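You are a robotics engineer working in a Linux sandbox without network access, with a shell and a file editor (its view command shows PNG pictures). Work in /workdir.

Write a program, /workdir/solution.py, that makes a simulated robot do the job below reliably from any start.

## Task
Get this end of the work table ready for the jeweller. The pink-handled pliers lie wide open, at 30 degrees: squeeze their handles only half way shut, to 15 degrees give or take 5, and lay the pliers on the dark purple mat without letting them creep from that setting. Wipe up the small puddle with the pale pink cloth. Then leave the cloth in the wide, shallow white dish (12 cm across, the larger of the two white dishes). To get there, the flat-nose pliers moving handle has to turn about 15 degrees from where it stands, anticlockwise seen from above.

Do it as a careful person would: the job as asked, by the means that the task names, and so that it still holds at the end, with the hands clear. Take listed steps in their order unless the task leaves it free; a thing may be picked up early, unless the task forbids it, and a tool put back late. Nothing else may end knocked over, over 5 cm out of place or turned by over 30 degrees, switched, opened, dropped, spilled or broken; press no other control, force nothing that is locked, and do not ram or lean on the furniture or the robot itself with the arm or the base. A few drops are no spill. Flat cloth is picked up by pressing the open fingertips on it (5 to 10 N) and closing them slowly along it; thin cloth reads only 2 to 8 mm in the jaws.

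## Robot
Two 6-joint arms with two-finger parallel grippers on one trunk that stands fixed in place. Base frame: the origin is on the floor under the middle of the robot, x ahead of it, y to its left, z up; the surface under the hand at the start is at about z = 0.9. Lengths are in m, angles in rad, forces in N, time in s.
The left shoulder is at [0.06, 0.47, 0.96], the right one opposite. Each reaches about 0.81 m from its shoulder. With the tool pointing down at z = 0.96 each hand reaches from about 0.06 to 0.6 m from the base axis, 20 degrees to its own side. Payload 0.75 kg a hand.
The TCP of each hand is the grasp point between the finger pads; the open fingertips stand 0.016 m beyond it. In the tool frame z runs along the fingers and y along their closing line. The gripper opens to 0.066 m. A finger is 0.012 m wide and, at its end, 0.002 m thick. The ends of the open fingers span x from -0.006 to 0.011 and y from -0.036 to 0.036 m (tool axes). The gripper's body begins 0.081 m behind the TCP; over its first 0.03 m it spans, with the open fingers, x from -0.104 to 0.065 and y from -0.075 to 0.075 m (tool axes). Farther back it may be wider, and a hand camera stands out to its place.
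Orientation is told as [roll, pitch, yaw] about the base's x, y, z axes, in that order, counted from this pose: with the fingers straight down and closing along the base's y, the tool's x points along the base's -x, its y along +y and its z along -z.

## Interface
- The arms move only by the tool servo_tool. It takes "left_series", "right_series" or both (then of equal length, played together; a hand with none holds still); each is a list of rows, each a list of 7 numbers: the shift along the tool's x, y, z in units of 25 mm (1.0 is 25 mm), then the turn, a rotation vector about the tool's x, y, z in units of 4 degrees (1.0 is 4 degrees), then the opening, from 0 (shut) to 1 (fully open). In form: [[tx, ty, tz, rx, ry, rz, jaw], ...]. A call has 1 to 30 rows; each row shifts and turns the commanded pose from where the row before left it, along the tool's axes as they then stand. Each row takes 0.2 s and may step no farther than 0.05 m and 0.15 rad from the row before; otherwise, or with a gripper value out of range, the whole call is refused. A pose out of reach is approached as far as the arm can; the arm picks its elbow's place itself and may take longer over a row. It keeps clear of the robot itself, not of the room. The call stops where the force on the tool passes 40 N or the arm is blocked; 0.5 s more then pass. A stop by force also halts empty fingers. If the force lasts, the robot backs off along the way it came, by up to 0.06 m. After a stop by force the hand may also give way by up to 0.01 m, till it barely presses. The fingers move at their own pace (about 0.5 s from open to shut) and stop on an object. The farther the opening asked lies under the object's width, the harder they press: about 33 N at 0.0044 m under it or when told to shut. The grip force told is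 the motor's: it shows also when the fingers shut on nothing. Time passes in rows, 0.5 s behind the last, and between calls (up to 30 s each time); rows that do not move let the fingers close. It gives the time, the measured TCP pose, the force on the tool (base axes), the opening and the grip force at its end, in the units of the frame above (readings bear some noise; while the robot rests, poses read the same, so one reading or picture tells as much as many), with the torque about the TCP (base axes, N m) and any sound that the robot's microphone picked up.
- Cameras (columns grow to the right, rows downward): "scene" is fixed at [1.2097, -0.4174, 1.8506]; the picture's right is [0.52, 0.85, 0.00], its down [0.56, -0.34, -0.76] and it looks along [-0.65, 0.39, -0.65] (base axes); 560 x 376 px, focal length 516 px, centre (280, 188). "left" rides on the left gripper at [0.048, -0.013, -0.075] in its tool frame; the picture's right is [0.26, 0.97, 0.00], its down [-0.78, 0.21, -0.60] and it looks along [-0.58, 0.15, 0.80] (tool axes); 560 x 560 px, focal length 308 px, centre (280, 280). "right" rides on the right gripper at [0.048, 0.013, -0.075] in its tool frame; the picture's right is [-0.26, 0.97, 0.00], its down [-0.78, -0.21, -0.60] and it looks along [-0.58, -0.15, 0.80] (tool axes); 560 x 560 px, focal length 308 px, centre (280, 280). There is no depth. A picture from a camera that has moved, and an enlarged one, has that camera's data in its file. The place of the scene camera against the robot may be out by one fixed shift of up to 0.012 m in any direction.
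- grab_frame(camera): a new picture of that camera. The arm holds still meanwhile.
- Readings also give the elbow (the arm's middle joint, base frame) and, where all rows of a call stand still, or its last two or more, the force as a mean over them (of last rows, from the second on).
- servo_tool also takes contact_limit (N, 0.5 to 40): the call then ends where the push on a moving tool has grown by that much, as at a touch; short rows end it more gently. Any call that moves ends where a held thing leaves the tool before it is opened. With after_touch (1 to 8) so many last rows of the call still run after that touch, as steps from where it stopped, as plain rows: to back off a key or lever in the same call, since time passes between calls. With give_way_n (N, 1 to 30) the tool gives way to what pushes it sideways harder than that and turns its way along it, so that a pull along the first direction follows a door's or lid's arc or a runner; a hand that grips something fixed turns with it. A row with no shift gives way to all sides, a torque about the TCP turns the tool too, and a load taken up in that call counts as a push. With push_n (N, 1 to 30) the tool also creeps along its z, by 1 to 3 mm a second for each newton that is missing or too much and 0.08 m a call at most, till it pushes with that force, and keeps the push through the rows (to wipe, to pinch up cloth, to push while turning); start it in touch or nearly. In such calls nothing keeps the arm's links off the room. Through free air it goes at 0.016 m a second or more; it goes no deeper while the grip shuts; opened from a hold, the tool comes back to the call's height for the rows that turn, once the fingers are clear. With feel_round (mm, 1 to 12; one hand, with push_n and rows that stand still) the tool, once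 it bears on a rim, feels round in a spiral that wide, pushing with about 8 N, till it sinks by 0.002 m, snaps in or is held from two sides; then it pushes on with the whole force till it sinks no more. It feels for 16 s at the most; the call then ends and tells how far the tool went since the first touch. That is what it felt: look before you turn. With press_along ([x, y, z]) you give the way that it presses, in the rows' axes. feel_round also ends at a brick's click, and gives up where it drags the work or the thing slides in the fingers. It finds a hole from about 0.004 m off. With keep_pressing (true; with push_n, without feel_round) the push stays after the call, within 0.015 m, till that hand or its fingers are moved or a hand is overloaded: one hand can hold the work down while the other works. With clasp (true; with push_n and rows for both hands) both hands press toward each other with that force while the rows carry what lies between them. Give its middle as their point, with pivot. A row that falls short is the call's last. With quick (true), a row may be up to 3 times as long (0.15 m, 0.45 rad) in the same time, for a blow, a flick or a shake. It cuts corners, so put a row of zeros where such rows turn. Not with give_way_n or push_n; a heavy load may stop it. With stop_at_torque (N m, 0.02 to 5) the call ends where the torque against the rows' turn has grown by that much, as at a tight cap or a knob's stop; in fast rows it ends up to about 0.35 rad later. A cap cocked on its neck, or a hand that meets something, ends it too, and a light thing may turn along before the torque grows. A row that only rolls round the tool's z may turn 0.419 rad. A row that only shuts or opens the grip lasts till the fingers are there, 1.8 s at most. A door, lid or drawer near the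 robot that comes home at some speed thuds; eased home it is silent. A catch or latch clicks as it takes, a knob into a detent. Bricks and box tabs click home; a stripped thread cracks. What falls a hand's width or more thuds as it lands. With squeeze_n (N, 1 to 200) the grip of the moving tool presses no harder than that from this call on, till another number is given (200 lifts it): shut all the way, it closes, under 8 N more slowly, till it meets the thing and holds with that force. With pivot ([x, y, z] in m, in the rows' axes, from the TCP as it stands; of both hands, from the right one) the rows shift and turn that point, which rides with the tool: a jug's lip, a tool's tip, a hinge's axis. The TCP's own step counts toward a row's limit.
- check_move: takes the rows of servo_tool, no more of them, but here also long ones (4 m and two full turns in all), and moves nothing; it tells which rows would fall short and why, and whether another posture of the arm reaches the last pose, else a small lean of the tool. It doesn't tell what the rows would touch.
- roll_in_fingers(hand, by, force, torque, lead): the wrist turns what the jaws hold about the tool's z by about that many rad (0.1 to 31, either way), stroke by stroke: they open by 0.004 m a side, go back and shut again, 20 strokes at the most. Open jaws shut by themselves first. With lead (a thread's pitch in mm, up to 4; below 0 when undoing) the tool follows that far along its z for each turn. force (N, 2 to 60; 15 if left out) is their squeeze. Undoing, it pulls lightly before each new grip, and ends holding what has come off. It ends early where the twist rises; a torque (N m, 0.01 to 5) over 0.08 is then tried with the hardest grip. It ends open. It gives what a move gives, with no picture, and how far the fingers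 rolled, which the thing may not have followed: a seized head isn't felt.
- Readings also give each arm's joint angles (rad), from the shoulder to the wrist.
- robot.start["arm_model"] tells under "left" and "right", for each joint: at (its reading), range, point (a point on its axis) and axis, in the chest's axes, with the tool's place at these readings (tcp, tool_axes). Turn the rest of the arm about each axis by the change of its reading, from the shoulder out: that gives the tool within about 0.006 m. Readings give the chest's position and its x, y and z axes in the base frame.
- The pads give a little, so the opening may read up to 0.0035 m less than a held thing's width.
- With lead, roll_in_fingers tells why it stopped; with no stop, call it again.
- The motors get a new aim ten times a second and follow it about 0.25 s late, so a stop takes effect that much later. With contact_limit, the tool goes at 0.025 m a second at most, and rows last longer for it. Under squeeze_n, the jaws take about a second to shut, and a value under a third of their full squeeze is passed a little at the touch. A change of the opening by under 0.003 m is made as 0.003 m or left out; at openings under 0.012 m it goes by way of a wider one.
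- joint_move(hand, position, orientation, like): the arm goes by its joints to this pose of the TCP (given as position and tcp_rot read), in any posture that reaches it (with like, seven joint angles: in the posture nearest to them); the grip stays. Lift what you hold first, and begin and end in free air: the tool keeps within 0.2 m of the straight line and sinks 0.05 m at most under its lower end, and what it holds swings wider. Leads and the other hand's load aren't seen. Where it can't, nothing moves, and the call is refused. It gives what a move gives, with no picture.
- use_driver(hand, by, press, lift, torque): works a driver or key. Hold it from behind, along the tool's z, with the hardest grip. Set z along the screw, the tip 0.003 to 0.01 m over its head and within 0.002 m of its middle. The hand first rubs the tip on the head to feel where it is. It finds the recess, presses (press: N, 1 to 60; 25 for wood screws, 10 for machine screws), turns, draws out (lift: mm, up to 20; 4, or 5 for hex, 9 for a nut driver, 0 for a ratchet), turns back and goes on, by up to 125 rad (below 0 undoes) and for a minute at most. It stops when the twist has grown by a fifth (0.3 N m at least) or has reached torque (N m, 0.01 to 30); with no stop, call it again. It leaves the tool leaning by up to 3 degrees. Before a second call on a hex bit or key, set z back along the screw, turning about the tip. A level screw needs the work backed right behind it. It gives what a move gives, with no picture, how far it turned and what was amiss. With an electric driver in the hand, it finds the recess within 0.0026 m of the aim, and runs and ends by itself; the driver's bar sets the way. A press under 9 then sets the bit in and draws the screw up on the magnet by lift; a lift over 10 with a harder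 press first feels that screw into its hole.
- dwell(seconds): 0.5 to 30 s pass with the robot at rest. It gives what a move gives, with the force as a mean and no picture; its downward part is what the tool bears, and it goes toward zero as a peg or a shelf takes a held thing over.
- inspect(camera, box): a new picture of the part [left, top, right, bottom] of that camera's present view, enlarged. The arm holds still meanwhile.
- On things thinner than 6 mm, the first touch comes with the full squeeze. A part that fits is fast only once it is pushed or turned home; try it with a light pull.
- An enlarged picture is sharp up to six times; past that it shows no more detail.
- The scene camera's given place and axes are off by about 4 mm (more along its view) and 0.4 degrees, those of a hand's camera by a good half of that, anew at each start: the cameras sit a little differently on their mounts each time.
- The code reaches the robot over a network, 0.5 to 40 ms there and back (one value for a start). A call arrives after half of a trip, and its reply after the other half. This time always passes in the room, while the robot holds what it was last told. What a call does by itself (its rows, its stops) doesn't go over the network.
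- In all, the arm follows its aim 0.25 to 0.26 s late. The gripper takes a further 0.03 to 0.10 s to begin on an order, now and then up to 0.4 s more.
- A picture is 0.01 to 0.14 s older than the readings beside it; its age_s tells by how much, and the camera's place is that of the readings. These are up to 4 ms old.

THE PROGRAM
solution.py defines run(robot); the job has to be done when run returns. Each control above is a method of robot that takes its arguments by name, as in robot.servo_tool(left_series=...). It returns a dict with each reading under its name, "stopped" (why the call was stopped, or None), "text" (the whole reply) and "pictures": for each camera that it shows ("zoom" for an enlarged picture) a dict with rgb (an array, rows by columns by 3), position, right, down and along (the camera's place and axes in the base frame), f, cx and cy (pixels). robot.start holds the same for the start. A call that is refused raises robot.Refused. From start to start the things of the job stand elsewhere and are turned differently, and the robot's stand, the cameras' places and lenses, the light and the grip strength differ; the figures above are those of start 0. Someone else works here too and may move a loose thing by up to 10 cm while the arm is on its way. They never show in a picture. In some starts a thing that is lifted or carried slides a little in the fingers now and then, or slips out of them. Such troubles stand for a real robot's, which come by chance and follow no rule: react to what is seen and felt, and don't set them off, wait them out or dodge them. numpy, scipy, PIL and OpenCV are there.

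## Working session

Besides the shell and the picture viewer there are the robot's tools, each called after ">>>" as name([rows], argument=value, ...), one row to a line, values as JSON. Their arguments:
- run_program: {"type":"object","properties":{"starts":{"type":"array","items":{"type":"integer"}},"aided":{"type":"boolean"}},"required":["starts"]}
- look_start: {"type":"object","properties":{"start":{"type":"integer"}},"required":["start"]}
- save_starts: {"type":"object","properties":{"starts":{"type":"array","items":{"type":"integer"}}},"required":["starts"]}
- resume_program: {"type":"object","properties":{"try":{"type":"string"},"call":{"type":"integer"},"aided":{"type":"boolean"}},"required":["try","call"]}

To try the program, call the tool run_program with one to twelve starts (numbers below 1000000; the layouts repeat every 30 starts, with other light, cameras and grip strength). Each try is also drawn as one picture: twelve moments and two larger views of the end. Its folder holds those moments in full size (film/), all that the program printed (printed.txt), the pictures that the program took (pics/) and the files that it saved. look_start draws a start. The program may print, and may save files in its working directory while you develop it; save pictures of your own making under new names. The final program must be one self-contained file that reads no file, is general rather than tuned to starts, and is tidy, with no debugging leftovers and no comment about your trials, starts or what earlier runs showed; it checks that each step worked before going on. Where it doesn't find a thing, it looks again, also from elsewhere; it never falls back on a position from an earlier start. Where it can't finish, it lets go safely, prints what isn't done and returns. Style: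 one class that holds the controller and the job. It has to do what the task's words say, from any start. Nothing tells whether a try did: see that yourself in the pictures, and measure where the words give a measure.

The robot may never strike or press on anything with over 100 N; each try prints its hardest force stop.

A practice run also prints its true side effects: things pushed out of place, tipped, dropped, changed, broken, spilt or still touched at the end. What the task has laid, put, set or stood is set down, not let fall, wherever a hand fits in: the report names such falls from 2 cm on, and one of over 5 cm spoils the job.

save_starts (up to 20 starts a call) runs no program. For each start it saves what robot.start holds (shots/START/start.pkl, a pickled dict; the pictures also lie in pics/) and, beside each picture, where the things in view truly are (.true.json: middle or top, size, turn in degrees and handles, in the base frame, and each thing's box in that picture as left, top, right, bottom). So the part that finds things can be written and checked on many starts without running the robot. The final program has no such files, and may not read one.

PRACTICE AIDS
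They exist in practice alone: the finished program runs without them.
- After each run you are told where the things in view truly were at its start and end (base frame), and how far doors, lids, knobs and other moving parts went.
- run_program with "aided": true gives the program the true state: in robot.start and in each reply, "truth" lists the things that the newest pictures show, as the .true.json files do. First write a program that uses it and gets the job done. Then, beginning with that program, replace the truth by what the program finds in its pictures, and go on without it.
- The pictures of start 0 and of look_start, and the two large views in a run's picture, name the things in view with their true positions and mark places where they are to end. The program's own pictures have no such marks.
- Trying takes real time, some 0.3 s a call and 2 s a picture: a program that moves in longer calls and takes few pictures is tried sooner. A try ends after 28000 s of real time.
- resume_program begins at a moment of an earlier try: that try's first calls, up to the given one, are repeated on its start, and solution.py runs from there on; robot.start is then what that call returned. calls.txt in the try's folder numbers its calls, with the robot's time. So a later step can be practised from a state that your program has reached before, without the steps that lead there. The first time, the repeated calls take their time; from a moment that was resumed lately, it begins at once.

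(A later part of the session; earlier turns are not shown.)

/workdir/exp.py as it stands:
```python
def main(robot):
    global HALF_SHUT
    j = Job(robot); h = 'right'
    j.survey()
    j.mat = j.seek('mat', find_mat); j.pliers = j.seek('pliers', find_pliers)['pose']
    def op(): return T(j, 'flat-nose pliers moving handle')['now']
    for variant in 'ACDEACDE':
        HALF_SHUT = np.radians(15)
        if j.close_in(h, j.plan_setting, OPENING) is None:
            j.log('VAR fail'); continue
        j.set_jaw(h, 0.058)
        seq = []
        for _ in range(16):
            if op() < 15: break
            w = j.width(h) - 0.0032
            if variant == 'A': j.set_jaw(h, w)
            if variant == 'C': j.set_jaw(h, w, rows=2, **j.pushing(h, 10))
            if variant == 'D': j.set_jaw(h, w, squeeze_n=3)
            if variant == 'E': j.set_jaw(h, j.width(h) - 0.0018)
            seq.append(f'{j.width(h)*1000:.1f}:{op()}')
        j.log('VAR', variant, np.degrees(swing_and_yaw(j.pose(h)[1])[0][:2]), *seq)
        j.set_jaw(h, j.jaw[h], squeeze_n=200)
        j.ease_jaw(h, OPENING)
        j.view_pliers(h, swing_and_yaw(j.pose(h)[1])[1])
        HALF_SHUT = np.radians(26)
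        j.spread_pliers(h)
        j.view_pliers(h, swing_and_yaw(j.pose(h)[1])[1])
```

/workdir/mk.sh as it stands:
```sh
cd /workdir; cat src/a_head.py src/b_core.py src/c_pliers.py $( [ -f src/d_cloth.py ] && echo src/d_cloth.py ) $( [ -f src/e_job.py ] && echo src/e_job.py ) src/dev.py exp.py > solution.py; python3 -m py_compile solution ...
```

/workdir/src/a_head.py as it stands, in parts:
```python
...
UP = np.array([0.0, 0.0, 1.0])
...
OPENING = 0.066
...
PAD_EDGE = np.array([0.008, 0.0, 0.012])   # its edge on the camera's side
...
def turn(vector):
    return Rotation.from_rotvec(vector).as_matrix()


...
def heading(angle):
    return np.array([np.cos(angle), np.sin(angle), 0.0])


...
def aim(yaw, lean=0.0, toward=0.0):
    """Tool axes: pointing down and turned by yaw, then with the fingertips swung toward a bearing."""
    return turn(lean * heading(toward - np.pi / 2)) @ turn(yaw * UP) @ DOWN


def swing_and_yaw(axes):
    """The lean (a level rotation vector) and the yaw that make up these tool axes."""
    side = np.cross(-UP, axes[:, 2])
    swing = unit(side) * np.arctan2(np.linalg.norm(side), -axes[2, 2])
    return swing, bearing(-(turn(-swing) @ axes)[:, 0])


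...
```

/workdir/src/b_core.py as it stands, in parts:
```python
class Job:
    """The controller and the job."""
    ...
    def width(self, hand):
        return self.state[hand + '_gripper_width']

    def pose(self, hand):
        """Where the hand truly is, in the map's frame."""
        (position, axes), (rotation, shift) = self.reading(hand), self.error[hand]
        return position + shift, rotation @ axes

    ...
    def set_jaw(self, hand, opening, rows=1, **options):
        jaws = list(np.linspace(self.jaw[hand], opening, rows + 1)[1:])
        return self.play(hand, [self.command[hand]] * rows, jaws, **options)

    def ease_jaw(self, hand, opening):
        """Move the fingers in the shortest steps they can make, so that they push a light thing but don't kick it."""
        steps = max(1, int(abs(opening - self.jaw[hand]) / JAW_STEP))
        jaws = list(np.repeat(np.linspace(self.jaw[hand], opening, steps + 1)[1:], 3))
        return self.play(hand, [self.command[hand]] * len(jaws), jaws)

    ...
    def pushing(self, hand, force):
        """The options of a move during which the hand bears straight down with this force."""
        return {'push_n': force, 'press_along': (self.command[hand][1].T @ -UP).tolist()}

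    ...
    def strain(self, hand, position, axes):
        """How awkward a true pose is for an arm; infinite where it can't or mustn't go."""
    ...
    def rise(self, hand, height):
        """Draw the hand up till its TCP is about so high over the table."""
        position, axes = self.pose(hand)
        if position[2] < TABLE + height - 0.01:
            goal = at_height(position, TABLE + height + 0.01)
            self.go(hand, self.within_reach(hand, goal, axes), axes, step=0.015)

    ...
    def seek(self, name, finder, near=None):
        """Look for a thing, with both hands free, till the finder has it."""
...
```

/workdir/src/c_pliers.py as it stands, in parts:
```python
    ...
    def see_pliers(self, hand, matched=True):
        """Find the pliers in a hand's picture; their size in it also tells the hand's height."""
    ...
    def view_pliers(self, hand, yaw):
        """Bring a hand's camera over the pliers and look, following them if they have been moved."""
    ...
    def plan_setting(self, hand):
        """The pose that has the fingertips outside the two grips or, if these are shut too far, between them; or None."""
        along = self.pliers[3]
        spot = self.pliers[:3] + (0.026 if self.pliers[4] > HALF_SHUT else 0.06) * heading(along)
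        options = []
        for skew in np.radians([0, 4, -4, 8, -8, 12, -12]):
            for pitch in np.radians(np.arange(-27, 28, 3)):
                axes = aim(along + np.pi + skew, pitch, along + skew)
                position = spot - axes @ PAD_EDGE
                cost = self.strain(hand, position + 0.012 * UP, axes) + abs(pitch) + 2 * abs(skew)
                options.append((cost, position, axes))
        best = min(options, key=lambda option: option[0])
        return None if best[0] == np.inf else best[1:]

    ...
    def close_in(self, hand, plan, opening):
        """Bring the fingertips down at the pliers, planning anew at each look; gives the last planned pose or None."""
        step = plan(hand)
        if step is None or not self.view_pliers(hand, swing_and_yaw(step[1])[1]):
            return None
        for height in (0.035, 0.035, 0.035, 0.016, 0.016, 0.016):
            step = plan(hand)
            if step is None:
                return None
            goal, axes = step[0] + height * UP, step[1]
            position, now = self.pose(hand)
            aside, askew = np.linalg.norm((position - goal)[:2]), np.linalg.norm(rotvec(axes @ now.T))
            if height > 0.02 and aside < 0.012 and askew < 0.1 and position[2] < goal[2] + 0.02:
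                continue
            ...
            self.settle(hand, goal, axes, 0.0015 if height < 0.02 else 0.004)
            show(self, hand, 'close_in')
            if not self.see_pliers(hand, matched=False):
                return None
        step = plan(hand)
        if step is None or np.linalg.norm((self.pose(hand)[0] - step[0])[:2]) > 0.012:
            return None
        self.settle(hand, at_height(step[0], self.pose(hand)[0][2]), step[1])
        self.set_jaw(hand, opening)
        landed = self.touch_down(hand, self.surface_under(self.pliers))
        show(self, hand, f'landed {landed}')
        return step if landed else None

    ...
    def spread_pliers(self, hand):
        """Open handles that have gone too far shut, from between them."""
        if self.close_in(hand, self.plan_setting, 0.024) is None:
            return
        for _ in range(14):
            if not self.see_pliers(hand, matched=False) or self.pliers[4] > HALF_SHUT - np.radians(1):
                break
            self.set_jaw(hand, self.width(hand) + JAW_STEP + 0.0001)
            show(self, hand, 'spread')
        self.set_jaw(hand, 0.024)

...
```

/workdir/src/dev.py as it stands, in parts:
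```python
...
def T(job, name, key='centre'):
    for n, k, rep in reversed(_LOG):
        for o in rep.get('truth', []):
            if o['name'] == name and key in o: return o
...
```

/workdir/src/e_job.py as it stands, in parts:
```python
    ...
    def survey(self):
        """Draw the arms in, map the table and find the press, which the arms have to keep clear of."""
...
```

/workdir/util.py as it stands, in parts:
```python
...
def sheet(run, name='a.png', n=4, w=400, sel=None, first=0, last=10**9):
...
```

>>> run_program(starts=[0,31], aided=true)

```text
start 0: the program ran to its end; ended at 18 s after 14 calls; force stops 0; side effects: none; picture: runs/021_start0/film.png
truly, at the start (base frame, m): flat-nose pliers moving handle middle [0.504, -0.031, 0.905], turned to 30.0 degrees (shut 0.0, open 30.0); flat-nose pliers middle [0.483, -0.067, 0.905], turned -37.0 degrees; bead mat top [0.323, -0.19, 0.904], turned 123.0 degrees; polishing cloth middle [0.388, 0.106, 0.901], its own corners [[0.461, 0.185, 0.902], [0.314, 0.179, 0.902], [0.316, 0.032, 0.901], [0.463, 0.039, 0.901]], 100% lying open; drip dish top [0.627, 0.277, 0.904], turned -106.0 degrees; bead mat middle [0.323, -0.19, 0.902], turned 123.0 degrees; plain ring middle [0.42, 0.23, 0.903], turned 180.0 degrees; plain ring middle [0.47, 0.23, 0.903], turned 180.0 degrees; ring reducing press ram middle [0.47, 0.41, 1.037], slid to -0.0 (shut 0.0, open 0.046); ring reducing press lever middle [0.5, 0.384, 1.203], turned to -0.0 degrees (shut 0.0, open 65.0); drip dish middle [0.627, 0.277, 0.911], turned -106.0 degrees
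truly, at the end (base frame, m): flat-nose pliers moving handle middle [0.504, -0.031, 0.905], turned to 30.0 degrees (shut 0.0, open 30.0); flat-nose pliers middle [0.483, -0.067, 0.905], turned -37.0 degrees; bead mat top [0.323, -0.19, 0.904], turned 123.0 degrees; polishing cloth middle [0.388, 0.106, 0.901], its own corners [[0.461, 0.185, 0.902], [0.314, 0.179, 0.902], [0.316, 0.032, 0.901], [0.463, 0.039, 0.901]], 100% lying open; drip dish top [0.627, 0.277, 0.904], turned -106.0 degrees; bead mat middle [0.323, -0.19, 0.902], turned 123.0 degrees; ring reducing press ram middle [0.47, 0.41, 1.037], slid to -0.0 (shut 0.0, open 0.046); ring reducing press lever middle [0.5, 0.384, 1.203], turned to -0.0 degrees (shut 0.0, open 65.0); plain ring middle [0.47, 0.23, 0.903], turned 180.0 degrees; plain ring middle [0.42, 0.23, 0.903], turned 180.0 degrees; composing table clasps drawer middle [0.6, 0.051, 0.736], slid to 0.0 (shut 0.0, open 0.668); chasing hammer middle [0.75, 0.08, 0.914], turned -176.0 degrees; bead sorting tray middle [0.605, 0.48, 0.91], turned 180.0 degrees; drip dish middle [0.627, 0.277, 0.911], turned -106.0 degrees; glass bead middle [0.64, 0.421, 0.909], turned 174.0 degrees; steel bench block middle [0.77, 0.23, 0.915], turned 0.0 degrees
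truly, parts that move: flat-nose pliers moving handle turns from 0 (shut) to 30 (open) degrees: 30 at the start, 30 to 30 on the way, 30 at the end; ring reducing press ram slides from 0 (shut) to 46 (open) mm: -0 at the start, -0 to -0 on the way, -0 at the end; ring reducing press lever turns from 0 (shut) to 65 (open) degrees: -0 at the start, -0 to -0 on the way, -0 at the end; composing table clasps drawer slides from 0 (shut) to 668 (open) mm: 0 at the start, 0 to 0 on the way, 0 at the end

start 31: the program ran to its end; ended at 599 s after 475 calls; force stops 0; side effects: none; picture: runs/021_start31/film.png
truly, at the start (base frame, m): flat-nose pliers moving handle middle [0.57, -0.167, 0.905], turned to 30.0 degrees (shut 0.0, open 30.0); flat-nose pliers middle [0.534, -0.147, 0.905], turned -126.0 degrees; bead mat top [0.389, -0.212, 0.904], turned 10.0 degrees; polishing cloth middle [0.438, 0.006, 0.901], its own corners [[0.511, 0.085, 0.902], [0.364, 0.079, 0.902], [0.366, -0.068, 0.901], [0.513, -0.061, 0.901]], 100% lying open; drip dish top [0.607, 0.149, 0.904], turned 177.0 degrees; plain ring middle [0.47, 0.13, 0.903], turned 180.0 degrees; plain ring middle [0.52, 0.13, 0.903], turned 180.0 degrees; bead mat middle [0.389, -0.212, 0.902], turned 10.0 degrees; ring reducing press ram middle [0.52, 0.31, 1.037], slid to -0.0 (shut 0.0, open 0.046); drip dish middle [0.607, 0.149, 0.911], turned 177.0 degrees
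truly, at the end (base frame, m): flat-nose pliers moving handle middle [0.532, -0.108, 0.905], turned to 10.6 degrees (shut 0.0, open 30.0); flat-nose pliers middle [0.5, -0.114, 0.905], turned -104.0 degrees; bead mat top [0.389, -0.212, 0.904], turned 10.0 degrees; polishing cloth middle [0.437, 0.007, 0.901], its own corners [[0.511, 0.085, 0.901], [0.364, 0.079, 0.902], [0.366, -0.068, 0.901], [0.497, -0.055, 0.901]], 100% lying open; drip dish top [0.607, 0.149, 0.904], turned 177.0 degrees; bead mat middle [0.389, -0.212, 0.902], turned 10.0 degrees; plain ring middle [0.52, 0.13, 0.903], turned 180.0 degrees; plain ring middle [0.47, 0.13, 0.903], turned 180.0 degrees; drip dish middle [0.607, 0.149, 0.911], turned 177.0 degrees; ring reducing press ram middle [0.52, 0.31, 1.037], slid to -0.0 (shut 0.0, open 0.046); chasing hammer middle [0.8, -0.02, 0.914], turned -176.0 degrees; ring reducing press lever middle [0.55, 0.284, 1.203], turned to -0.0 degrees (shut 0.0, open 65.0); steel bench block middle [0.82, 0.13, 0.915], turned 0.0 degrees; glass bead middle [0.639, 0.454, 0.909], turned 163.0 degrees; glass bead middle [0.64, 0.437, 0.909], turned 166.0 degrees; glass bead middle [0.639, 0.421, 0.909], turned -163.0 degrees
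truly, parts that move: flat-nose pliers moving handle turns from 0 (shut) to 30 (open) degrees: 30 at the start, -0 to 30 on the way, 10.6 at the end; ring reducing press ram slides from 0 (shut) to 46 (open) mm: -0 at the start, -0 to -0 on the way, -0 at the end; ring reducing press lever turns from 0 (shut) to 65 (open) degrees: -0 at the start, -0 to -0 on the way, -0 at the end
```

```bash
cd /workdir && for r in runs/021_start*; do echo $r; grep "VAR\|spread\|landed" $r/dev.txt | sed -E 's/.*spread.* w ([0-9.]+) .*open ([0-9.]+) .*/S \1:\2/; s/.*landed (\w+).*/L \1/; s/.*VAR/VAR/' | awk '{if($1=="VAR") printf "\n%s\n    ",$0; else printf "%s ",$2}'; echo; done
```

```text
runs/021_start0

VAR fail
    
VAR fail
    
VAR fail
    
VAR fail
    
VAR fail
    
VAR fail
    
VAR fail
    
VAR fail
    
runs/021_start31
True 
VAR A [ 6.8 -7.5] 54.8:29.4 49.9:24.1 47.0:19.6 44.1:15.2 41.2:10.4
    False True 
VAR C [ 12.6 -13.8]
    True 27.0:1.8 29.9:3.8 32.8:5.7 35.4:7.1 38.0:9.3 40.6:10.5 43.5:12.0 46.4:12.1 49.0:12.8 51.6:14.3 54.2:15.4 56.5:16.6 59.2:17.9 61.5:19.6 True 
VAR D [ 9.7 -7.9] 53.9:22.1 50.2:20.3 46.4:18.2 42.6:11.7
    True 25.5:0.5 27.8:0.5 30.2:0.5 32.5:1.0 34.8:2.6 37.4:3.8 39.7:5.0 41.8:6.4 44.1:8.1 46.4:9.3 48.4:10.5 50.5:11.9 52.5:13.0 54.5:13.9 True 
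VAR E [ 19.  -10.1]
    True 26.4:0.3 28.7:0.3 31.3:1.0 33.6:2.7 36.0:4.4 38.3:5.7 40.9:6.9 43.2:8.1 45.5:9.4 47.8:10.4 50.2:11.5 52.8:12.6 55.1:13.6 57.1:14.7 True 
VAR A [19.8 -7.9]
    False True 
VAR C [20.4 -8.6]
    False True 
VAR D [19.9 -9. ]
    False True 
VAR E [19.7 -8.8]
    True 25.8:0.0 28.1:0.0 30.7:0.9 33.1:2.2 35.4:3.3 37.4:4.4 39.7:5.5 42.0:6.5 44.1:7.4 46.7:8.1 49.0:8.9 51.3:9.5 53.4:10.2 56.0:11.1 
```

```bash
cd /workdir && grep -B9 "landed False" runs/021_start31/dev.txt | sed -e 's/np.float64(\([-0-9.e]*\))/\1/g' -e 's/array(\(\[[^]]*\]\))/\1/g' -e 's/  */ /g' | grep -v "pliers (" | cut -c1-190 | head -36; cat runs/021_start0/dev.txt | head
```

```text
[64s #50] look right 0.79 True error [-4.5 -2.7 -1. ] [-10.5 -6.8 -2.5]
[64s #50] travel right [0, 1] 0.04 0.04
[68s #52] close_in p [ 556.6 -154.8 959.1] swing [ 12.8 -14. ] yaw -135.8 F [2.9, 1.5, 6.9] w 65.8 g 0.1 TRUE piv [0.527, -0.173, 0.905] open 10.4 yaw -135.0 tilt 0
[71s #55] close_in p [ 556. -154.8 931.7] swing [ 13. -13.2] yaw -135.6 F [2.8, 1.7, 7.3] w 65.8 g 0.0 TRUE piv [0.527, -0.173, 0.905] open 10.4 yaw -135.0 tilt 0
[76s #58] touch: gap 13.2 sunk 2.7 [14.5, 8.6, 15.9]
[79s #59] touch: gap 10.6 sunk -0.3 [-9.5, -3.8, 1.6]
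[79s #59] landed False p [ 558.6 -154.4 926. ] swing [ 13.1 -13.7] yaw -135.6 F [-9.5, -3.8, 1.6] w 23.8 g 0.0 TRUE piv [0.529, -0.172, 0.905] open 10.9 yaw -134.0 tilt 0
--
[397s #311] look right 0.7 True error [-4.1 -3.4 -0.6] [-12.4 -6.1 -3.2]
[397s #311] travel right [0, 1] 0.04 0.04
[401s #313] close_in p [ 521.2 -114.4 949.8] swing [19.5 -7.3] yaw -110.0 F [4.6, 3.5, 6.2] w 66.1 g 0.1 TRUE piv [0.517, -0.148, 0.905] open 6.8 yaw -108.0 tilt 0
[403s #316] close_in p [ 524.9 -116.2 929.7] swing [19.5 -7.5] yaw -110.5 F [-1.6, -1.3, 4.7] w 66.1 g 0.1 TRUE piv [0.517, -0.148, 0.905] open 6.8 yaw -108.0 tilt 0
[408s #319] touch: gap 12.9 sunk 2.3 [14.2, 8.0, 14.7]
[411s #320] touch: gap 10.7 sunk -0.3 [-12.9, -6.3, 1.9]
[411s #320] landed False p [ 527.6 -114.5 925.8] swing [20.6 -7.9] yaw -110.4 F [-12.9, -6.3, 1.9] w 24.4 g 0.7 TRUE piv [0.519, -0.146, 0.905] open 8.0 yaw -107.0 tilt 0
--
[441s #351] look right 0.76 True error [-4.3 -3.2 -0.9] [-11.8 -5.5 -3.5]
[441s #351] travel right [0, 1] 0.04 0.04
[446s #354] close_in p [ 525.5 -117.5 955.9] swing [19.6 -8.4] yaw -112.8 F [-10.7, -5.8, 1.5] w 66.1 g 0.1 TRUE piv [0.518, -0.148, 0.905] open 3.1 yaw -111.0 tilt 0
[449s #358] close_in p [ 529.4 -116.5 930.7] swing [19.3 -8.3] yaw -113.0 F [-21.3, -13.3, -3.3] w 66.1 g 0.0 TRUE piv [0.518, -0.148, 0.905] open 3.1 yaw -111.0 tilt 0
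[455s #361] touch: gap 15.8 sunk 5.4 [-10.0, -7.1, 6.2]
[457s #362] touch: gap 10.5 sunk 0.0 [-2.1, -2.1, 10.4]
[457s #362] landed False p [ 532.4 -113.8 925.3] swing [20.1 -9.2] yaw -112.6 F [-2.1, -2.1, 10.4] w 24.1 g 0.1 TRUE piv [0.52, -0.146, 0.905] open 3.3 yaw -111.0 tilt 0
--
[489s #392] travel right [0, 1] 0.04 0.04
[490s #395] look right 0.72 True error [-4.1 -3.5 -0.7] [-12.1 -6.1 -3.3]
[493s #396] close_in p [ 526. -116.4 943.9] swing [18.3 -7.8] yaw -113.3 F [-20.8, -13.0, -2.1] w 66.1 g 0.0 TRUE piv [0.519, -0.147, 0.905] open 2.2 yaw -112.0 tilt 0
[495s #398] close_in p [ 528.3 -115.7 928.5] swing [18.9 -8.1] yaw -113.1 F [-3.0, -2.0, 4.0] w 66.1 g 0.0 TRUE piv [0.519, -0.147, 0.905] open 2.2 yaw -112.0 tilt 0
[500s #401] touch: gap 11.8 sunk 0.7 [7.8, 5.1, 11.5]
[500s #401] landed False p [ 530.6 -114.3 926.1] swing [19.6 -8.6] yaw -113.0 F [7.8, 5.1, 11.5] w 24.1 g 0.1 TRUE piv [0.521, -0.146, 0.905] open 2.9 yaw -112.0 tilt 0
[2s #2] travel left [0, 1] 0.04 0.04
[8s #5] travel right [0, 1] 0.04 0.04
[10s #9] press [455.7 423.7 900. ]
[14s #12] travel right [0, 1] 0.04 0.04
[18s #15] look right 0.67 True error [-3.   0.2 -0.5] [-12.3   4.7  -4. ]
[18s #15]    pliers (array([494.8, -67.3, 905. , 128.7,  29.2]), np.float64(1.007), 0.94, np.float64(1.0)) TRUE [0.508, -0.074, 0.905] open 30.0 yaw -37.0 tilt 0
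[18s #15] VAR fail
[18s #15] VAR fail
[18s #15] VAR fail
[18s #15] VAR fail
```

```bash
cd /workdir && python3 -c "
from util import *
sheet('021_start31','a.png',4,380,sel=lambda i,m,k: i in (55,62,86,88,98,112,316,398) or i in (87,89,99,113))"; sed -e 's/np.float64(\([-0-9.e]*\))/\1/g' -e 's/array(\(\[[^]]*\]\))/\1/g' -e 's/  */ /g' runs/021_start31/dev.txt | awk -F'#' '{split($2,a,"]"); if (a[1]>=50 && a[1]<=102) print}' | cut -c1-180
```

```text
[64s #50] look right 0.79 True error [-4.5 -2.7 -1. ] [-10.5 -6.8 -2.5]
[64s #50] pliers ([ 518.2, -185.5, 905. , 40.3, 9.9], 0.986, 0.94, 1.0) TRUE [0.527, -0.173, 0.905] open 10.4 yaw -135.0 tilt 0
[64s #50] travel right [0, 1] 0.04 0.04
[68s #52] close_in p [ 556.6 -154.8 959.1] swing [ 12.8 -14. ] yaw -135.8 F [2.9, 1.5, 6.9] w 65.8 g 0.1 TRUE piv [0.527, -0.173, 0.905] open 10.4 yaw -135.0 tilt 0
[68s #53] pliers ([ 518.7, -186.1, 905. , 40.1, 9.9], 1.004, 0.94, 1.0) TRUE [0.527, -0.173, 0.905] open 10.4 yaw -135.0 tilt 0
[71s #55] close_in p [ 556. -154.8 931.7] swing [ 13. -13.2] yaw -135.6 F [2.8, 1.7, 7.3] w 65.8 g 0.0 TRUE piv [0.527, -0.173, 0.905] open 10.4 yaw -135.0 tilt 0
[71s #56] pliers ([ 518.6, -185.3, 905. , 39.9, 10. ], 1.003, 0.93, 1.0) TRUE [0.527, -0.173, 0.905] open 10.4 yaw -135.0 tilt 0
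[76s #58] touch: gap 13.2 sunk 2.7 [14.5, 8.6, 15.9]
[79s #59] touch: gap 10.6 sunk -0.3 [-9.5, -3.8, 1.6]
[79s #59] landed False p [ 558.6 -154.4 926. ] swing [ 13.1 -13.7] yaw -135.6 F [-9.5, -3.8, 1.6] w 23.8 g 0.0 TRUE piv [0.529, -0.172, 0.905] open 10.9 yaw -134.0 tilt 0
[81s #61] travel right [0, 1] 0.04 0.04
[82s #64] look right 0.78 True error [-4.5 -2.6 -0.9] [-10.3 -7.3 -2.4]
[82s #64] pliers ([ 519.3, -185. , 905. , 40.4, 10. ], 0.983, 0.93, 1.0) TRUE [0.528, -0.172, 0.905] open 10.8 yaw -134.0 tilt 0
[86s #65] travel right [0, 1] 0.04 0.04
[86s #68] look right 0.78 True error [-4.5 -2.7 -0.9] [-10.1 -7.1 -2.3]
[86s #68] pliers ([ 519.6, -184.7, 905. , 40.3, 10.3], 0.987, 0.93, 1.0) TRUE [0.528, -0.172, 0.905] open 10.8 yaw -134.0 tilt 0
[86s #68] travel right [0, 1] 0.04 0.04
[91s #70] close_in p [ 558.2 -157.3 947.6] swing [ 12.2 -12.1] yaw -136.0 F [2.5, 2.0, 5.3] w 65.8 g 0.1 TRUE piv [0.528, -0.172, 0.905] open 10.8 yaw -134.0 tilt 0
[91s #71] pliers ([ 520.2, -185.1, 905. , 40.3, 10.3], 1.003, 0.94, 1.0) TRUE [0.528, -0.172, 0.905] open 10.8 yaw -134.0 tilt 0
[94s #74] close_in p [ 557.2 -154. 925.6] swing [ 12.5 -12.5] yaw -135.8 F [-18.6, -10.9, -4.3] w 65.8 g 0.1 TRUE piv [0.528, -0.172, 0.905] open 10.8 yaw -134.0 tilt 0
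[94s #75] pliers ([ 520.2, -184.8, 905. , 40. , 10.2], 0.999, 0.92, 1.0) TRUE [0.528, -0.172, 0.905] open 10.8 yaw -134.0 tilt 0
[99s #77] touch: gap 10.5 sunk 9.5 [-15.7, -9.4, 0.9]
[100s #78] touch: gap 1.0 sunk 0.3 [9.2, 4.4, 16.0]
[100s #78] landed True p [ 558.1 -153.6 915.9] swing [ 12.5 -13.4] yaw -136.0 F [9.2, 4.4, 16.0] w 65.3 g 0.0 TRUE piv [0.528, -0.172, 0.905] open 10.8 yaw -134.0 tilt 0
[101s #79] VAR C [ 12.6 -13.8]
[106s #83] travel right [0, 1] 0.04 0.04
[106s #86] look right 0.77 True error [-4.4 -2.6 -0.8] [-10. -7. -2.6]
[106s #86] pliers ([ 519.5, -185.8, 905. , 38.8, 6.2], 0.988, 0.94, 1.0) TRUE [0.528, -0.173, 0.905] open 6.7 yaw -138.0 tilt 0
[109s #87] travel right [0, 1] 0.04 0.04
[110s #90] look right 0.77 True error [-4.4 -2.6 -0.8] [-10.1 -7.3 -2.5]
[110s #90] pliers ([ 519.7, -185.8, 905. , 38.9, 6.2], 0.987, 0.93, 1.0) TRUE [0.528, -0.173, 0.905] open 6.7 yaw -138.0 tilt 0
[110s #90] travel right [0, 1] 0.04 0.04
[114s #92] close_in p [ 556.5 -155.4 943.1] swing [ 12.1 -12.7] yaw -136.7 F [6.0, 3.6, 5.7] w 66.1 g 0.0 TRUE piv [0.528, -0.173, 0.905] open 6.7 yaw -138.0 tilt 0
[114s #93] pliers ([ 520. , -186.2, 905. , 38.8, 6.2], 1.003, 0.94, 1.0) TRUE [0.528, -0.173, 0.905] open 6.7 yaw -138.0 tilt 0
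[119s #98] close_in p [ 558.4 -157.2 923.7] swing [ 11.8 -12.9] yaw -137.5 F [-9.3, -5.6, -5.7] w 66.1 g 0.0 TRUE piv [0.528, -0.173, 0.905] open 6.7 yaw -138.0 tilt 0
[119s #99] pliers ([ 519.9, -185.8, 905. , 38.6, 6.1], 0.998, 0.93, 1.0) TRUE [0.528, -0.173, 0.905] open 6.7 yaw -138.0 tilt 0
[124s #101] touch: gap 9.9 sunk 9.7 [13.2, 6.7, 8.7]
[125s #102] touch: gap 0.4 sunk 0.2 [19.5, 9.8, 11.6]
[125s #102] landed True p [ 562.3 -156.1 915.3] swing [ 12.7 -14.6] yaw -137.8 F [19.5, 9.8, 11.6] w 24.1 g 0.0 TRUE piv [0.538, -0.164, 0.905] open 0.1 yaw -130.0 tilt 0
```

View /workdir/v/a.png

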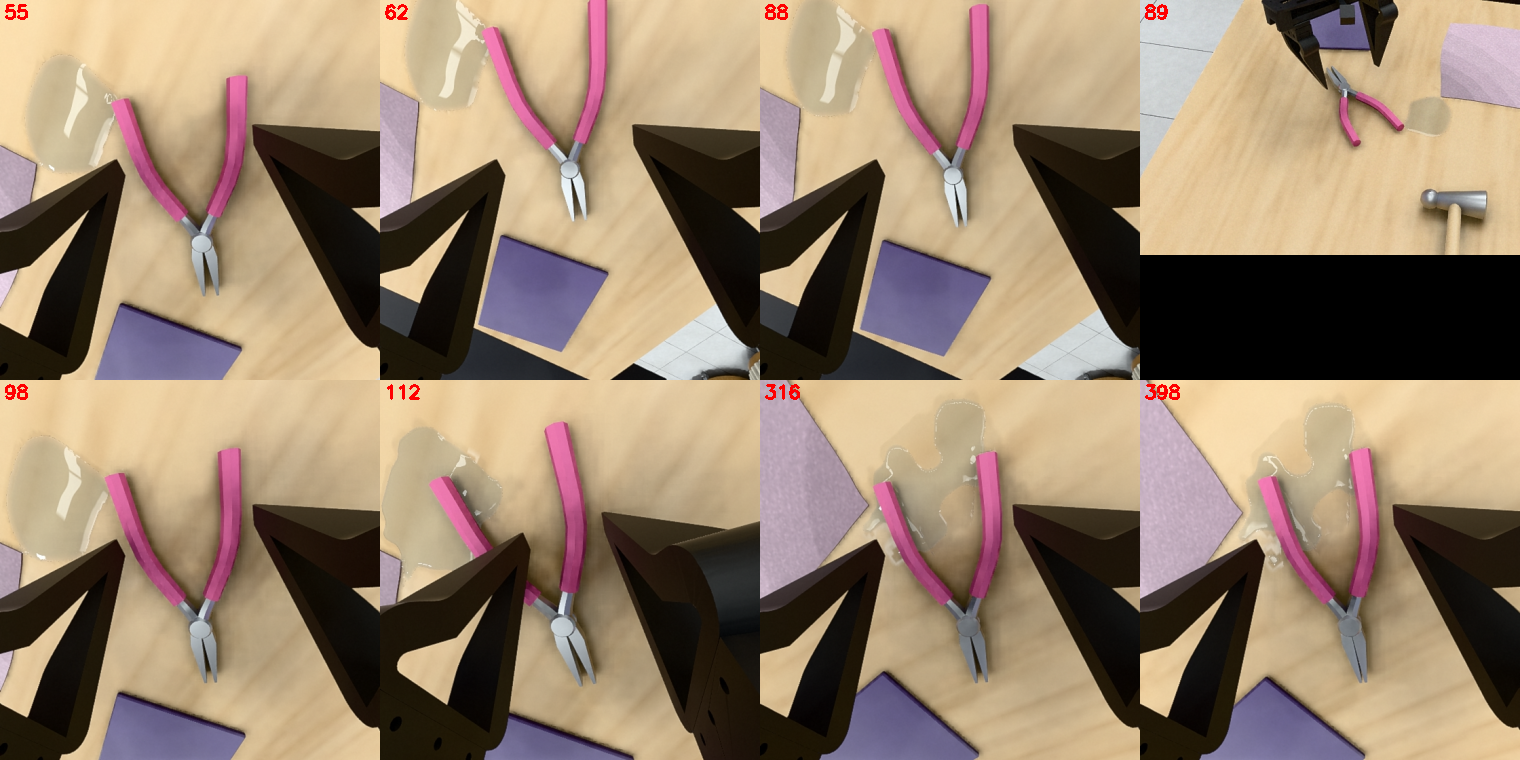

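```bash
cd /workdir && python3 - <<'EOF'
def sub(path, old, new, n=1):
    t=open(path).read(); assert t.count(old)>=1,(path,old); assert n!=1 or t.count(old)==1,(path,old,t.count(old)); open(path,'w').write(t.replace(old,new))
C='src/c_pliers.py'
sub(C,'''            for pitch in np.radians(np.arange(-27, 28, 3)):
                axes = aim(along + np.pi + skew, pitch, along + skew)
                position = spot - axes @ PAD_EDGE
                cost = self.strain(hand, position + 0.012 * UP, axes) + abs(pitch) + 2 * abs(skew)
                options.append((cost, position, axes))
''','''            for pitch in np.radians(np.arange(-27, 28, 3)):
                for roll in np.radians([0, 3, -3]):
                    axes = turn(roll * heading(along)) @ aim(along + np.pi + skew, pitch, along + skew)
                    position = spot - axes @ PAD_EDGE
                    cost = self.strain(hand, position + 0.012 * UP, axes) + abs(pitch) + 2 * abs(skew) + 5 * abs(roll)
                    options.append((cost, position, axes))
''')
sub(C,'''        for height in (0.035, 0.035, 0.035, 0.016, 0.016, 0.016):''','''        for height in (0.035, 0.035, 0.035, 0.018, 0.018, 0.018):''')
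sub(C,'''                continue
            if height < 0.02 and aside''','''                continue
            if height < 0.02 and self.jaw[hand] != opening:
                self.rise(hand, 0.05)
                self.set_jaw(hand, opening)
            if height < 0.02 and aside''')
sub(C,'''        self.set_jaw(hand, opening)
        landed''','''        landed''')
sub(C,"        for _ in range(14):\n            if not self.see_pliers(hand, matched=False) or self.pliers[4] > HALF","        for _ in range(18):\n            if not self.see_pliers(hand, matched=False) or self.pliers[4] > HALF")
open('exp.py','w').write('''def main(robot):
    global HALF_SHUT
    j = Job(robot); h = 'right'
    j.survey()
    j.mat = j.seek('mat', find_mat); j.pliers = j.seek('pliers', find_pliers)['pose']
    def op(): return T(j, 'flat-nose pliers moving handle')['now']
    for variant in 'ACDEACDE':
        HALF_SHUT = np.radians(15)
        if op() > 19 and j.close_in(h, j.plan_setting, OPENING) is not None:
            seq = []
            for _ in range(24):
                if op() < 16: break
                w = j.width(h) - 0.0032
                if variant == 'A': j.set_jaw(h, w)
                if variant == 'C': j.set_jaw(h, w, rows=2, **j.pushing(h, 10))
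                if variant == 'D': j.set_jaw(h, w, squeeze_n=3)
                if variant == 'E': j.set_jaw(h, j.width(h) - 0.0022)
                seq.append(f'{j.width(h)*1000:.1f}:{op()}')
            j.log('VAR', variant, np.degrees(swing_and_yaw(j.pose(h)[1])[0][:2]), *seq[-9:])
            j.set_jaw(h, j.jaw[h], squeeze_n=200)
            j.ease_jaw(h, OPENING)
        j.view_pliers(h, swing_and_yaw(j.pose(h)[1])[1])
        HALF_SHUT = np.radians(25)
        j.spread_pliers(h)
        j.view_pliers(h, swing_and_yaw(j.pose(h)[1])[1])
''')
EOF
sh mk.sh
```

```text
(no output)
```

>>> run_program(starts=[0,31], aided=true)

```text
start 0: the program ran to its end; ended at 426 s after 378 calls; force stops 0; side effects: none; picture: runs/022_start0/film.png
truly, at the start (base frame, m): flat-nose pliers moving handle middle [0.504, -0.031, 0.905], turned to 30.0 degrees (shut 0.0, open 30.0); flat-nose pliers middle [0.483, -0.067, 0.905], turned -37.0 degrees; bead mat top [0.323, -0.19, 0.904], turned 123.0 degrees; polishing cloth middle [0.388, 0.106, 0.901], its own corners [[0.461, 0.185, 0.902], [0.314, 0.179, 0.902], [0.316, 0.032, 0.901], [0.463, 0.039, 0.901]], 100% lying open; drip dish top [0.627, 0.277, 0.904], turned -106.0 degrees; bead mat middle [0.323, -0.19, 0.902], turned 123.0 degrees; plain ring middle [0.42, 0.23, 0.903], turned 180.0 degrees; plain ring middle [0.47, 0.23, 0.903], turned 180.0 degrees; ring reducing press ram middle [0.47, 0.41, 1.037], slid to -0.0 (shut 0.0, open 0.046); ring reducing press lever middle [0.5, 0.384, 1.203], turned to -0.0 degrees (shut 0.0, open 65.0); drip dish middle [0.627, 0.277, 0.911], turned -106.0 degrees
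truly, at the end (base frame, m): flat-nose pliers moving handle middle [0.469, -0.053, 0.905], turned to 9.8 degrees (shut 0.0, open 30.0); flat-nose pliers middle [0.461, -0.085, 0.905], turned -41.0 degrees; bead mat top [0.323, -0.19, 0.904], turned 123.0 degrees; polishing cloth middle [0.388, 0.106, 0.901], its own corners [[0.461, 0.185, 0.901], [0.314, 0.179, 0.902], [0.316, 0.032, 0.901], [0.463, 0.039, 0.901]], 100% lying open; drip dish top [0.627, 0.277, 0.904], turned -106.0 degrees; bead mat middle [0.323, -0.19, 0.902], turned 123.0 degrees; ring reducing press ram middle [0.47, 0.41, 1.037], slid to -0.0 (shut 0.0, open 0.046); ring reducing press lever middle [0.5, 0.384, 1.203], turned to -0.0 degrees (shut 0.0, open 65.0); composing table clasps drawer middle [0.6, 0.051, 0.736], slid to 0.0 (shut 0.0, open 0.668); plain ring middle [0.47, 0.23, 0.903], turned 180.0 degrees; plain ring middle [0.42, 0.23, 0.903], turned 180.0 degrees; chasing hammer middle [0.75, 0.08, 0.914], turned -176.0 degrees; bead sorting tray middle [0.605, 0.48, 0.91], turned 180.0 degrees; drip dish middle [0.627, 0.277, 0.911], turned -106.0 degrees; glass bead middle [0.64, 0.421, 0.909], turned 174.0 degrees; steel bench block middle [0.77, 0.23, 0.915], turned 0.0 degrees
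truly, parts that move: flat-nose pliers moving handle turns from 0 (shut) to 30 (open) degrees: 30 at the start, 6.5 to 30 on the way, 9.8 at the end; ring reducing press ram slides from 0 (shut) to 46 (open) mm: -0 at the start, -0 to -0 on the way, -0 at the end; ring reducing press lever turns from 0 (shut) to 65 (open) degrees: -0 at the start, -0 to -0 on the way, -0 at the end; composing table clasps drawer slides from 0 (shut) to 668 (open) mm: 0 at the start, 0 to 0 on the way, 0 at the end; composing table chains drawer slides from 0 (shut) to 668 (open) mm: 0 at the start, 0 to 0 on the way, 0 at the end

start 31: the program ran to its end; ended at 621 s after 471 calls; force stops 0; side effects: none; picture: runs/022_start31/film.png
truly, at the start (base frame, m): flat-nose pliers moving handle middle [0.57, -0.167, 0.905], turned to 30.0 degrees (shut 0.0, open 30.0); flat-nose pliers middle [0.534, -0.147, 0.905], turned -126.0 degrees; bead mat top [0.389, -0.212, 0.904], turned 10.0 degrees; polishing cloth middle [0.438, 0.006, 0.901], its own corners [[0.511, 0.085, 0.902], [0.364, 0.079, 0.902], [0.366, -0.068, 0.901], [0.513, -0.061, 0.901]], 100% lying open; drip dish top [0.607, 0.149, 0.904], turned 177.0 degrees; plain ring middle [0.47, 0.13, 0.903], turned 180.0 degrees; plain ring middle [0.52, 0.13, 0.903], turned 180.0 degrees; bead mat middle [0.389, -0.212, 0.902], turned 10.0 degrees; ring reducing press ram middle [0.52, 0.31, 1.037], slid to -0.0 (shut 0.0, open 0.046); drip dish middle [0.607, 0.149, 0.911], turned 177.0 degrees
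truly, at the end (base frame, m): flat-nose pliers moving handle middle [0.599, -0.18, 0.905], turned to 25.3 degrees (shut 0.0, open 30.0); flat-nose pliers middle [0.562, -0.165, 0.905], turned -123.0 degrees; bead mat top [0.389, -0.212, 0.904], turned 10.0 degrees; polishing cloth middle [0.438, 0.006, 0.901], its own corners [[0.511, 0.085, 0.901], [0.364, 0.079, 0.902], [0.366, -0.068, 0.901], [0.513, -0.061, 0.901]], 100% lying open; drip dish top [0.607, 0.149, 0.904], turned 177.0 degrees; bead mat middle [0.389, -0.212, 0.902], turned 10.0 degrees; chasing hammer middle [0.8, -0.02, 0.914], turned -176.0 degrees; plain ring middle [0.52, 0.13, 0.903], turned 180.0 degrees; ring reducing press ram middle [0.52, 0.31, 1.037], slid to -0.0 (shut 0.0, open 0.046); plain ring middle [0.47, 0.13, 0.903], turned 180.0 degrees; drip dish middle [0.607, 0.149, 0.911], turned 177.0 degrees; ring reducing press lever middle [0.55, 0.284, 1.203], turned to -0.0 degrees (shut 0.0, open 65.0); steel bench block middle [0.82, 0.13, 0.915], turned 0.0 degrees; glass bead middle [0.639, 0.454, 0.909], turned 163.0 degrees; glass bead middle [0.64, 0.437, 0.909], turned 166.0 degrees; glass bead middle [0.639, 0.421, 0.909], turned -163.0 degrees
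truly, parts that move: flat-nose pliers moving handle turns from 0 (shut) to 30 (open) degrees: 30 at the start, 12 to 30 on the way, 25.3 at the end; ring reducing press ram slides from 0 (shut) to 46 (open) mm: -0 at the start, -0 to -0 on the way, -0 at the end; ring reducing press lever turns from 0 (shut) to 65 (open) degrees: -0 at the start, -0 to -0 on the way, -0 at the end
```

```bash
cd /workdir && for r in runs/022_start*; do echo $r; grep "VAR\|spread\|landed" $r/dev.txt | sed -E 's/.*spread.* w ([0-9.]+) .*open ([0-9.]+) .*/S \2/; s/.*landed (\w+).*/L \1/; s/.*VAR/VAR/' | awk '{if($1=="VAR") printf "\n%s\n    ",$0; else printf "%s ",$2}'; echo; done
```

```text
runs/022_start0
True 
VAR A [24.6 11.6] 64.2:28.7 62.3:28.7 60.4:28.4 58.1:27.6 55.9:26.8 53.6:26.0 48.6:21.1 46.0:17.6 43.7:14.3
    False False True 22.3 25.8 True 
VAR E [15.   5.1] 66.1:30.0 66.1:30.0 66.1:30.0 66.1:30.0 66.1:30.0 66.1:30.0 66.1:30.0 66.1:30.0 66.1:30.0
    False True 
VAR A [7.  0.7] 58.9:27.5 57.4:27.5 55.5:27.5 54.0:27.5 52.1:26.3 50.5:24.1 48.6:22.0 44.8:16.4 43.3:13.2
    False False False False 
runs/022_start31
True 
VAR A [ 6.5 -7.3] 62.6:30.0 59.7:30.0 56.8:29.9 53.9:28.9 51.0:24.5 48.4:21.1 45.5:15.7
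    True 19.5 23.0 26.5 True 
VAR C [ 6.2 -7.8] 62.6:27.0 59.4:27.0 56.8:25.1 54.2:23.7 51.6:22.4 49.9:21.3 47.6:19.0 45.8:16.1 42.6:12.0
    True 15.6 18.9 22.1 25.3 True 
VAR D [ 5.2 -7. ] 62.3:25.4 58.6:25.4 54.8:24.6 51.3:22.8 47.8:21.3 47.8:21.3 44.1:17.0 41.2:14.2
    True 17.5 20.6 23.8 27.4 True 
VAR E [ 7.9 -8.9] 65.8:27.4 65.8:27.4 65.8:27.4 65.8:27.4 65.8:27.4 65.8:27.4 65.8:27.4 65.8:27.4 65.8:27.4
    False True 
VAR A [ 8.9 -9.8] 62.3:27.6 59.4:27.6 56.5:25.7 53.6:24.3 50.8:23.1 45.8:14.7
    True 18.9 22.4 25.8 True 
VAR C [  8.  -10.2] 62.3:25.8 59.2:25.8 56.0:24.5 53.1:22.7 49.9:21.4 47.3:19.8 44.9:18.8 42.6:18.0 40.9:14.9
    True 18.8 22.5 26.0 True 
VAR D [ 8.2 -8.9] 62.9:26.3 59.2:26.3 55.4:26.2 51.9:24.8 48.4:23.2 44.7:18.5 41.8:13.7
    True 18.6 21.8 25.2 True 
VAR E [ 8.7 -9.8] 65.8:25.3 65.8:25.3 65.8:25.3 65.8:25.3 65.8:25.3 65.8:25.3 65.8:25.3 65.8:25.3 65.8:25.3
    True 
```

```bash
cd /workdir && grep -B5 "landed False" runs/022_start0/dev.txt | sed -e 's/np.float64(\([-0-9.e]*\))/\1/g' -e 's/array(\(\[[^]]*\]\))/\1/g' -e 's/  */ /g' | grep -v "travel\|look" | cut -c1-185 | head -44; grep -c landed runs/022_start0/dev.txt
```

```text
[77s #64] close_in p [462.3 -34.1 925.9] swing [24.9 11.2] yaw -59.6 F [-1.0, -1.2, 3.2] w 23.9 g 0.1 TRUE piv [0.51, -0.072, 0.905] open 14.3 yaw -45.0 tilt 0
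[77s #65] pliers ([497.9, -65.6, 905. , 127.3, 13.7], 0.993, 0.84, 0.6) TRUE [0.51, -0.072, 0.905] open 14.3 yaw -45.0 tilt 0
[80s #66] close_in p [463.2 -33.1 924.6] swing [25.2 11. ] yaw -59.7 F [21.6, 15.0, 10.7] w 23.9 g 0.0 TRUE piv [0.51, -0.072, 0.905] open 13.9 yaw -45.0 tilt 0
[80s #67] pliers ([498. , -65.8, 905. , 127.1, 13.3], 1.002, 0.83, 0.57) TRUE [0.51, -0.072, 0.905] open 13.9 yaw -45.0 tilt 0
[88s #70] touch: gap 11.0 sunk 0.5 [21.6, 13.5, 18.4]
[88s #70] landed False p [469. -26.1 924.8] swing [26.2 10.4] yaw -60.5 F [21.6, 13.5, 18.4] w 24.3 g 1.2 TRUE piv [0.511, -0.071, 0.905] open 6.5 yaw -52.0 tilt 0
--
[113s #97] close_in p [458.8 -35.4 935.6] swing [22.2 9.1] yaw -66.7 F [3.0, 0.6, -1.4] w 24.3 g 0.0 TRUE piv [0.506, -0.075, 0.905] open 11.2 yaw -49.0 tilt 0
[113s #98] pliers ([492.9, -69.1, 905. , 125.3, 10.6], 1.0, 0.87, 0.6) TRUE [0.506, -0.075, 0.905] open 11.2 yaw -49.0 tilt 0
[116s #101] close_in p [458.2 -36.1 935.2] swing [22.1 9.4] yaw -66.6 F [-12.6, -9.6, -7.5] w 24.3 g 0.0 TRUE piv [0.506, -0.075, 0.905] open 11.2 yaw -49.0 tilt 0
[116s #102] pliers ([493.1, -69.2, 905. , 125.3, 10.7], 1.0, 0.89, 0.62) TRUE [0.506, -0.075, 0.905] open 11.2 yaw -49.0 tilt 0
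[122s #107] touch: gap 9.6 sunk 0.2 [-9.2, -7.7, 2.0]
[122s #107] landed False p [463.8 -31.4 924. ] swing [22.4 9.6] yaw -67.0 F [-9.2, -7.7, 2.0] w 24.7 g 0.0 TRUE piv [0.505, -0.075, 0.905] open 10.5 yaw -49.0 tilt 0
--
[233s #215] pliers ([483.1, -68.2, 905. , 126.6, 28.3], 0.998, 0.92, 0.88) TRUE [0.498, -0.077, 0.905] open 28.7 yaw -40.0 tilt 0
[234s #216] close_in p [468.2 -60.1 927.8] swing [11.5 4.2] yaw -57.0 F [8.3, 7.4, 6.0] w 23.9 g 0.0 TRUE piv [0.498, -0.077, 0.905] open 28.7 yaw -40.0 tilt 0
[234s #217] pliers ([483.4, -68.3, 905. , 126.6, 28.3], 0.998, 0.92, 0.88) TRUE [0.498, -0.077, 0.905] open 28.7 yaw -40.0 tilt 0
[240s #220] touch: gap 13.3 sunk 2.1 [-17.2, -13.4, 1.4]
[242s #221] touch: gap 11.2 sunk 0.2 [-1.5, -2.0, 13.6]
[242s #221] landed False p [476.7 -55.6 926.6] swing [13.2 3.2] yaw -57.3 F [-1.5, -2.0, 13.6] w 24.3 g 1.3 TRUE piv [0.499, -0.076, 0.905] open 27.3 yaw -40.0 tilt 0
--
[310s #284] pliers ([481.3, -77.7, 905. , 125.5, 11.7], 0.998, 0.86, 0.52) TRUE [0.493, -0.083, 0.905] open 12.3 yaw -48.0 tilt 0
[312s #285] close_in p [447.9 -43.2 929.6] swing [20.4 12.6] yaw -58.8 F [26.7, 21.4, 1.1] w 24.3 g 0.0 TRUE piv [0.493, -0.083, 0.905] open 12.3 yaw -48.0 tilt 0
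[312s #286] pliers ([480.8, -77.3, 905. , 125.3, 12. ], 1.004, 0.87, 0.57) TRUE [0.493, -0.083, 0.905] open 12.3 yaw -48.0 tilt 0
[319s #291] touch: gap 16.2 sunk 7.5 [-15.4, -13.3, -0.1]
[321s #292] touch: gap 8.7 sunk 0.5 [11.8, 10.1, 16.7]
[321s #292] landed False p [454. -33.9 923.6] swing [14.9 5.6] yaw -54.2 F [11.8, 10.1, 16.7] w 23.9 g 0.0 TRUE piv [0.494, -0.081, 0.905] open 13.4 yaw -47.0 tilt 0
--
[349s #320] pliers ([477.4, -79.9, 905. , 133.1, 8. ], 0.997, 0.88, 0.68) TRUE [0.491, -0.087, 0.905] open 8.6 yaw -43.0 tilt 0
[352s #322] close_in p [437.2 -48. 934.2] swing [ 1.5 -2. ] yaw -47.3 F [-4.5, -4.0, -8.6] w 24.3 g 0.0 TRUE piv [0.491, -0.087, 0.905] open 8.6 yaw -43.0 tilt 0
[352s #323] pliers ([477.3, -80.2, 905. , 133.1, 8.1], 0.999, 0.87, 0.75) TRUE [0.491, -0.087, 0.905] open 8.6 yaw -43.0 tilt 0
[360s #328] touch: gap 20.2 sunk 12.2 [10.7, 11.6, 14.2]
[362s #329] touch: gap 8.0 sunk 0.1 [-2.3, -2.3, 10.1]
[362s #329] landed False p [443.9 -39.4 923.9] swing [ 2.8 -2.9] yaw -47.0 F [-2.3, -2.3, 10.1] w 23.9 g 0.1 TRUE piv [0.492, -0.086, 0.905] open 9.6 yaw -42.0 tilt 0
--
[377s #345] pliers ([471.1, -86.1, 905. , 133.9, 8.5], 1.004, 0.95, 1.0) TRUE [0.485, -0.093, 0.905] open 9.0 yaw -42.0 tilt 0
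[381s #348] close_in p [434.3 -50.3 936.7] swing [ 2.1 -2.1] yaw -45.9 F [25.4, 27.0, 3.3] w 23.9 g 0.0 TRUE piv [0.485, -0.093, 0.905] open 9.0 yaw -42.0 tilt 0
[381s #349] pliers ([470.9, -86. , 905. , 134. , 8.5], 0.999, 0.83, 0.75) TRUE [0.485, -0.093, 0.905] open 9.0 yaw -42.0 tilt 0
[388s #350] touch: gap 20.6 sunk 11.0 [16.3, 17.1, 9.4]
[390s #351] touch: gap 9.6 sunk 0.0 [20.0, 19.9, 10.9]
[390s #351] landed False p [434.7 -49.1 925.6] swing [ 3.3 -3.3] yaw -45.9 F [20.0, 19.9, 10.9] w 23.9 g 0.9 TRUE piv [0.486, -0.093, 0.905] open 7.4 yaw -43.0 tilt 0
--
[408s #368] pliers ([472.2, -85.9, 905. , 133.7, 7.3], 0.998, 0.96, 1.0) TRUE [0.486, -0.093, 0.905] open 7.8 yaw -43.0 tilt 0
[412s #371] close_in p [435. -48. 935.5] swing [ 2.3 -2.1] yaw -46.5 F [-0.6, -2.0, 3.7] w 23.9 g 0.0 TRUE piv [0.486, -0.093, 0.905] open 7.8 yaw -43.0 tilt 0
11
```

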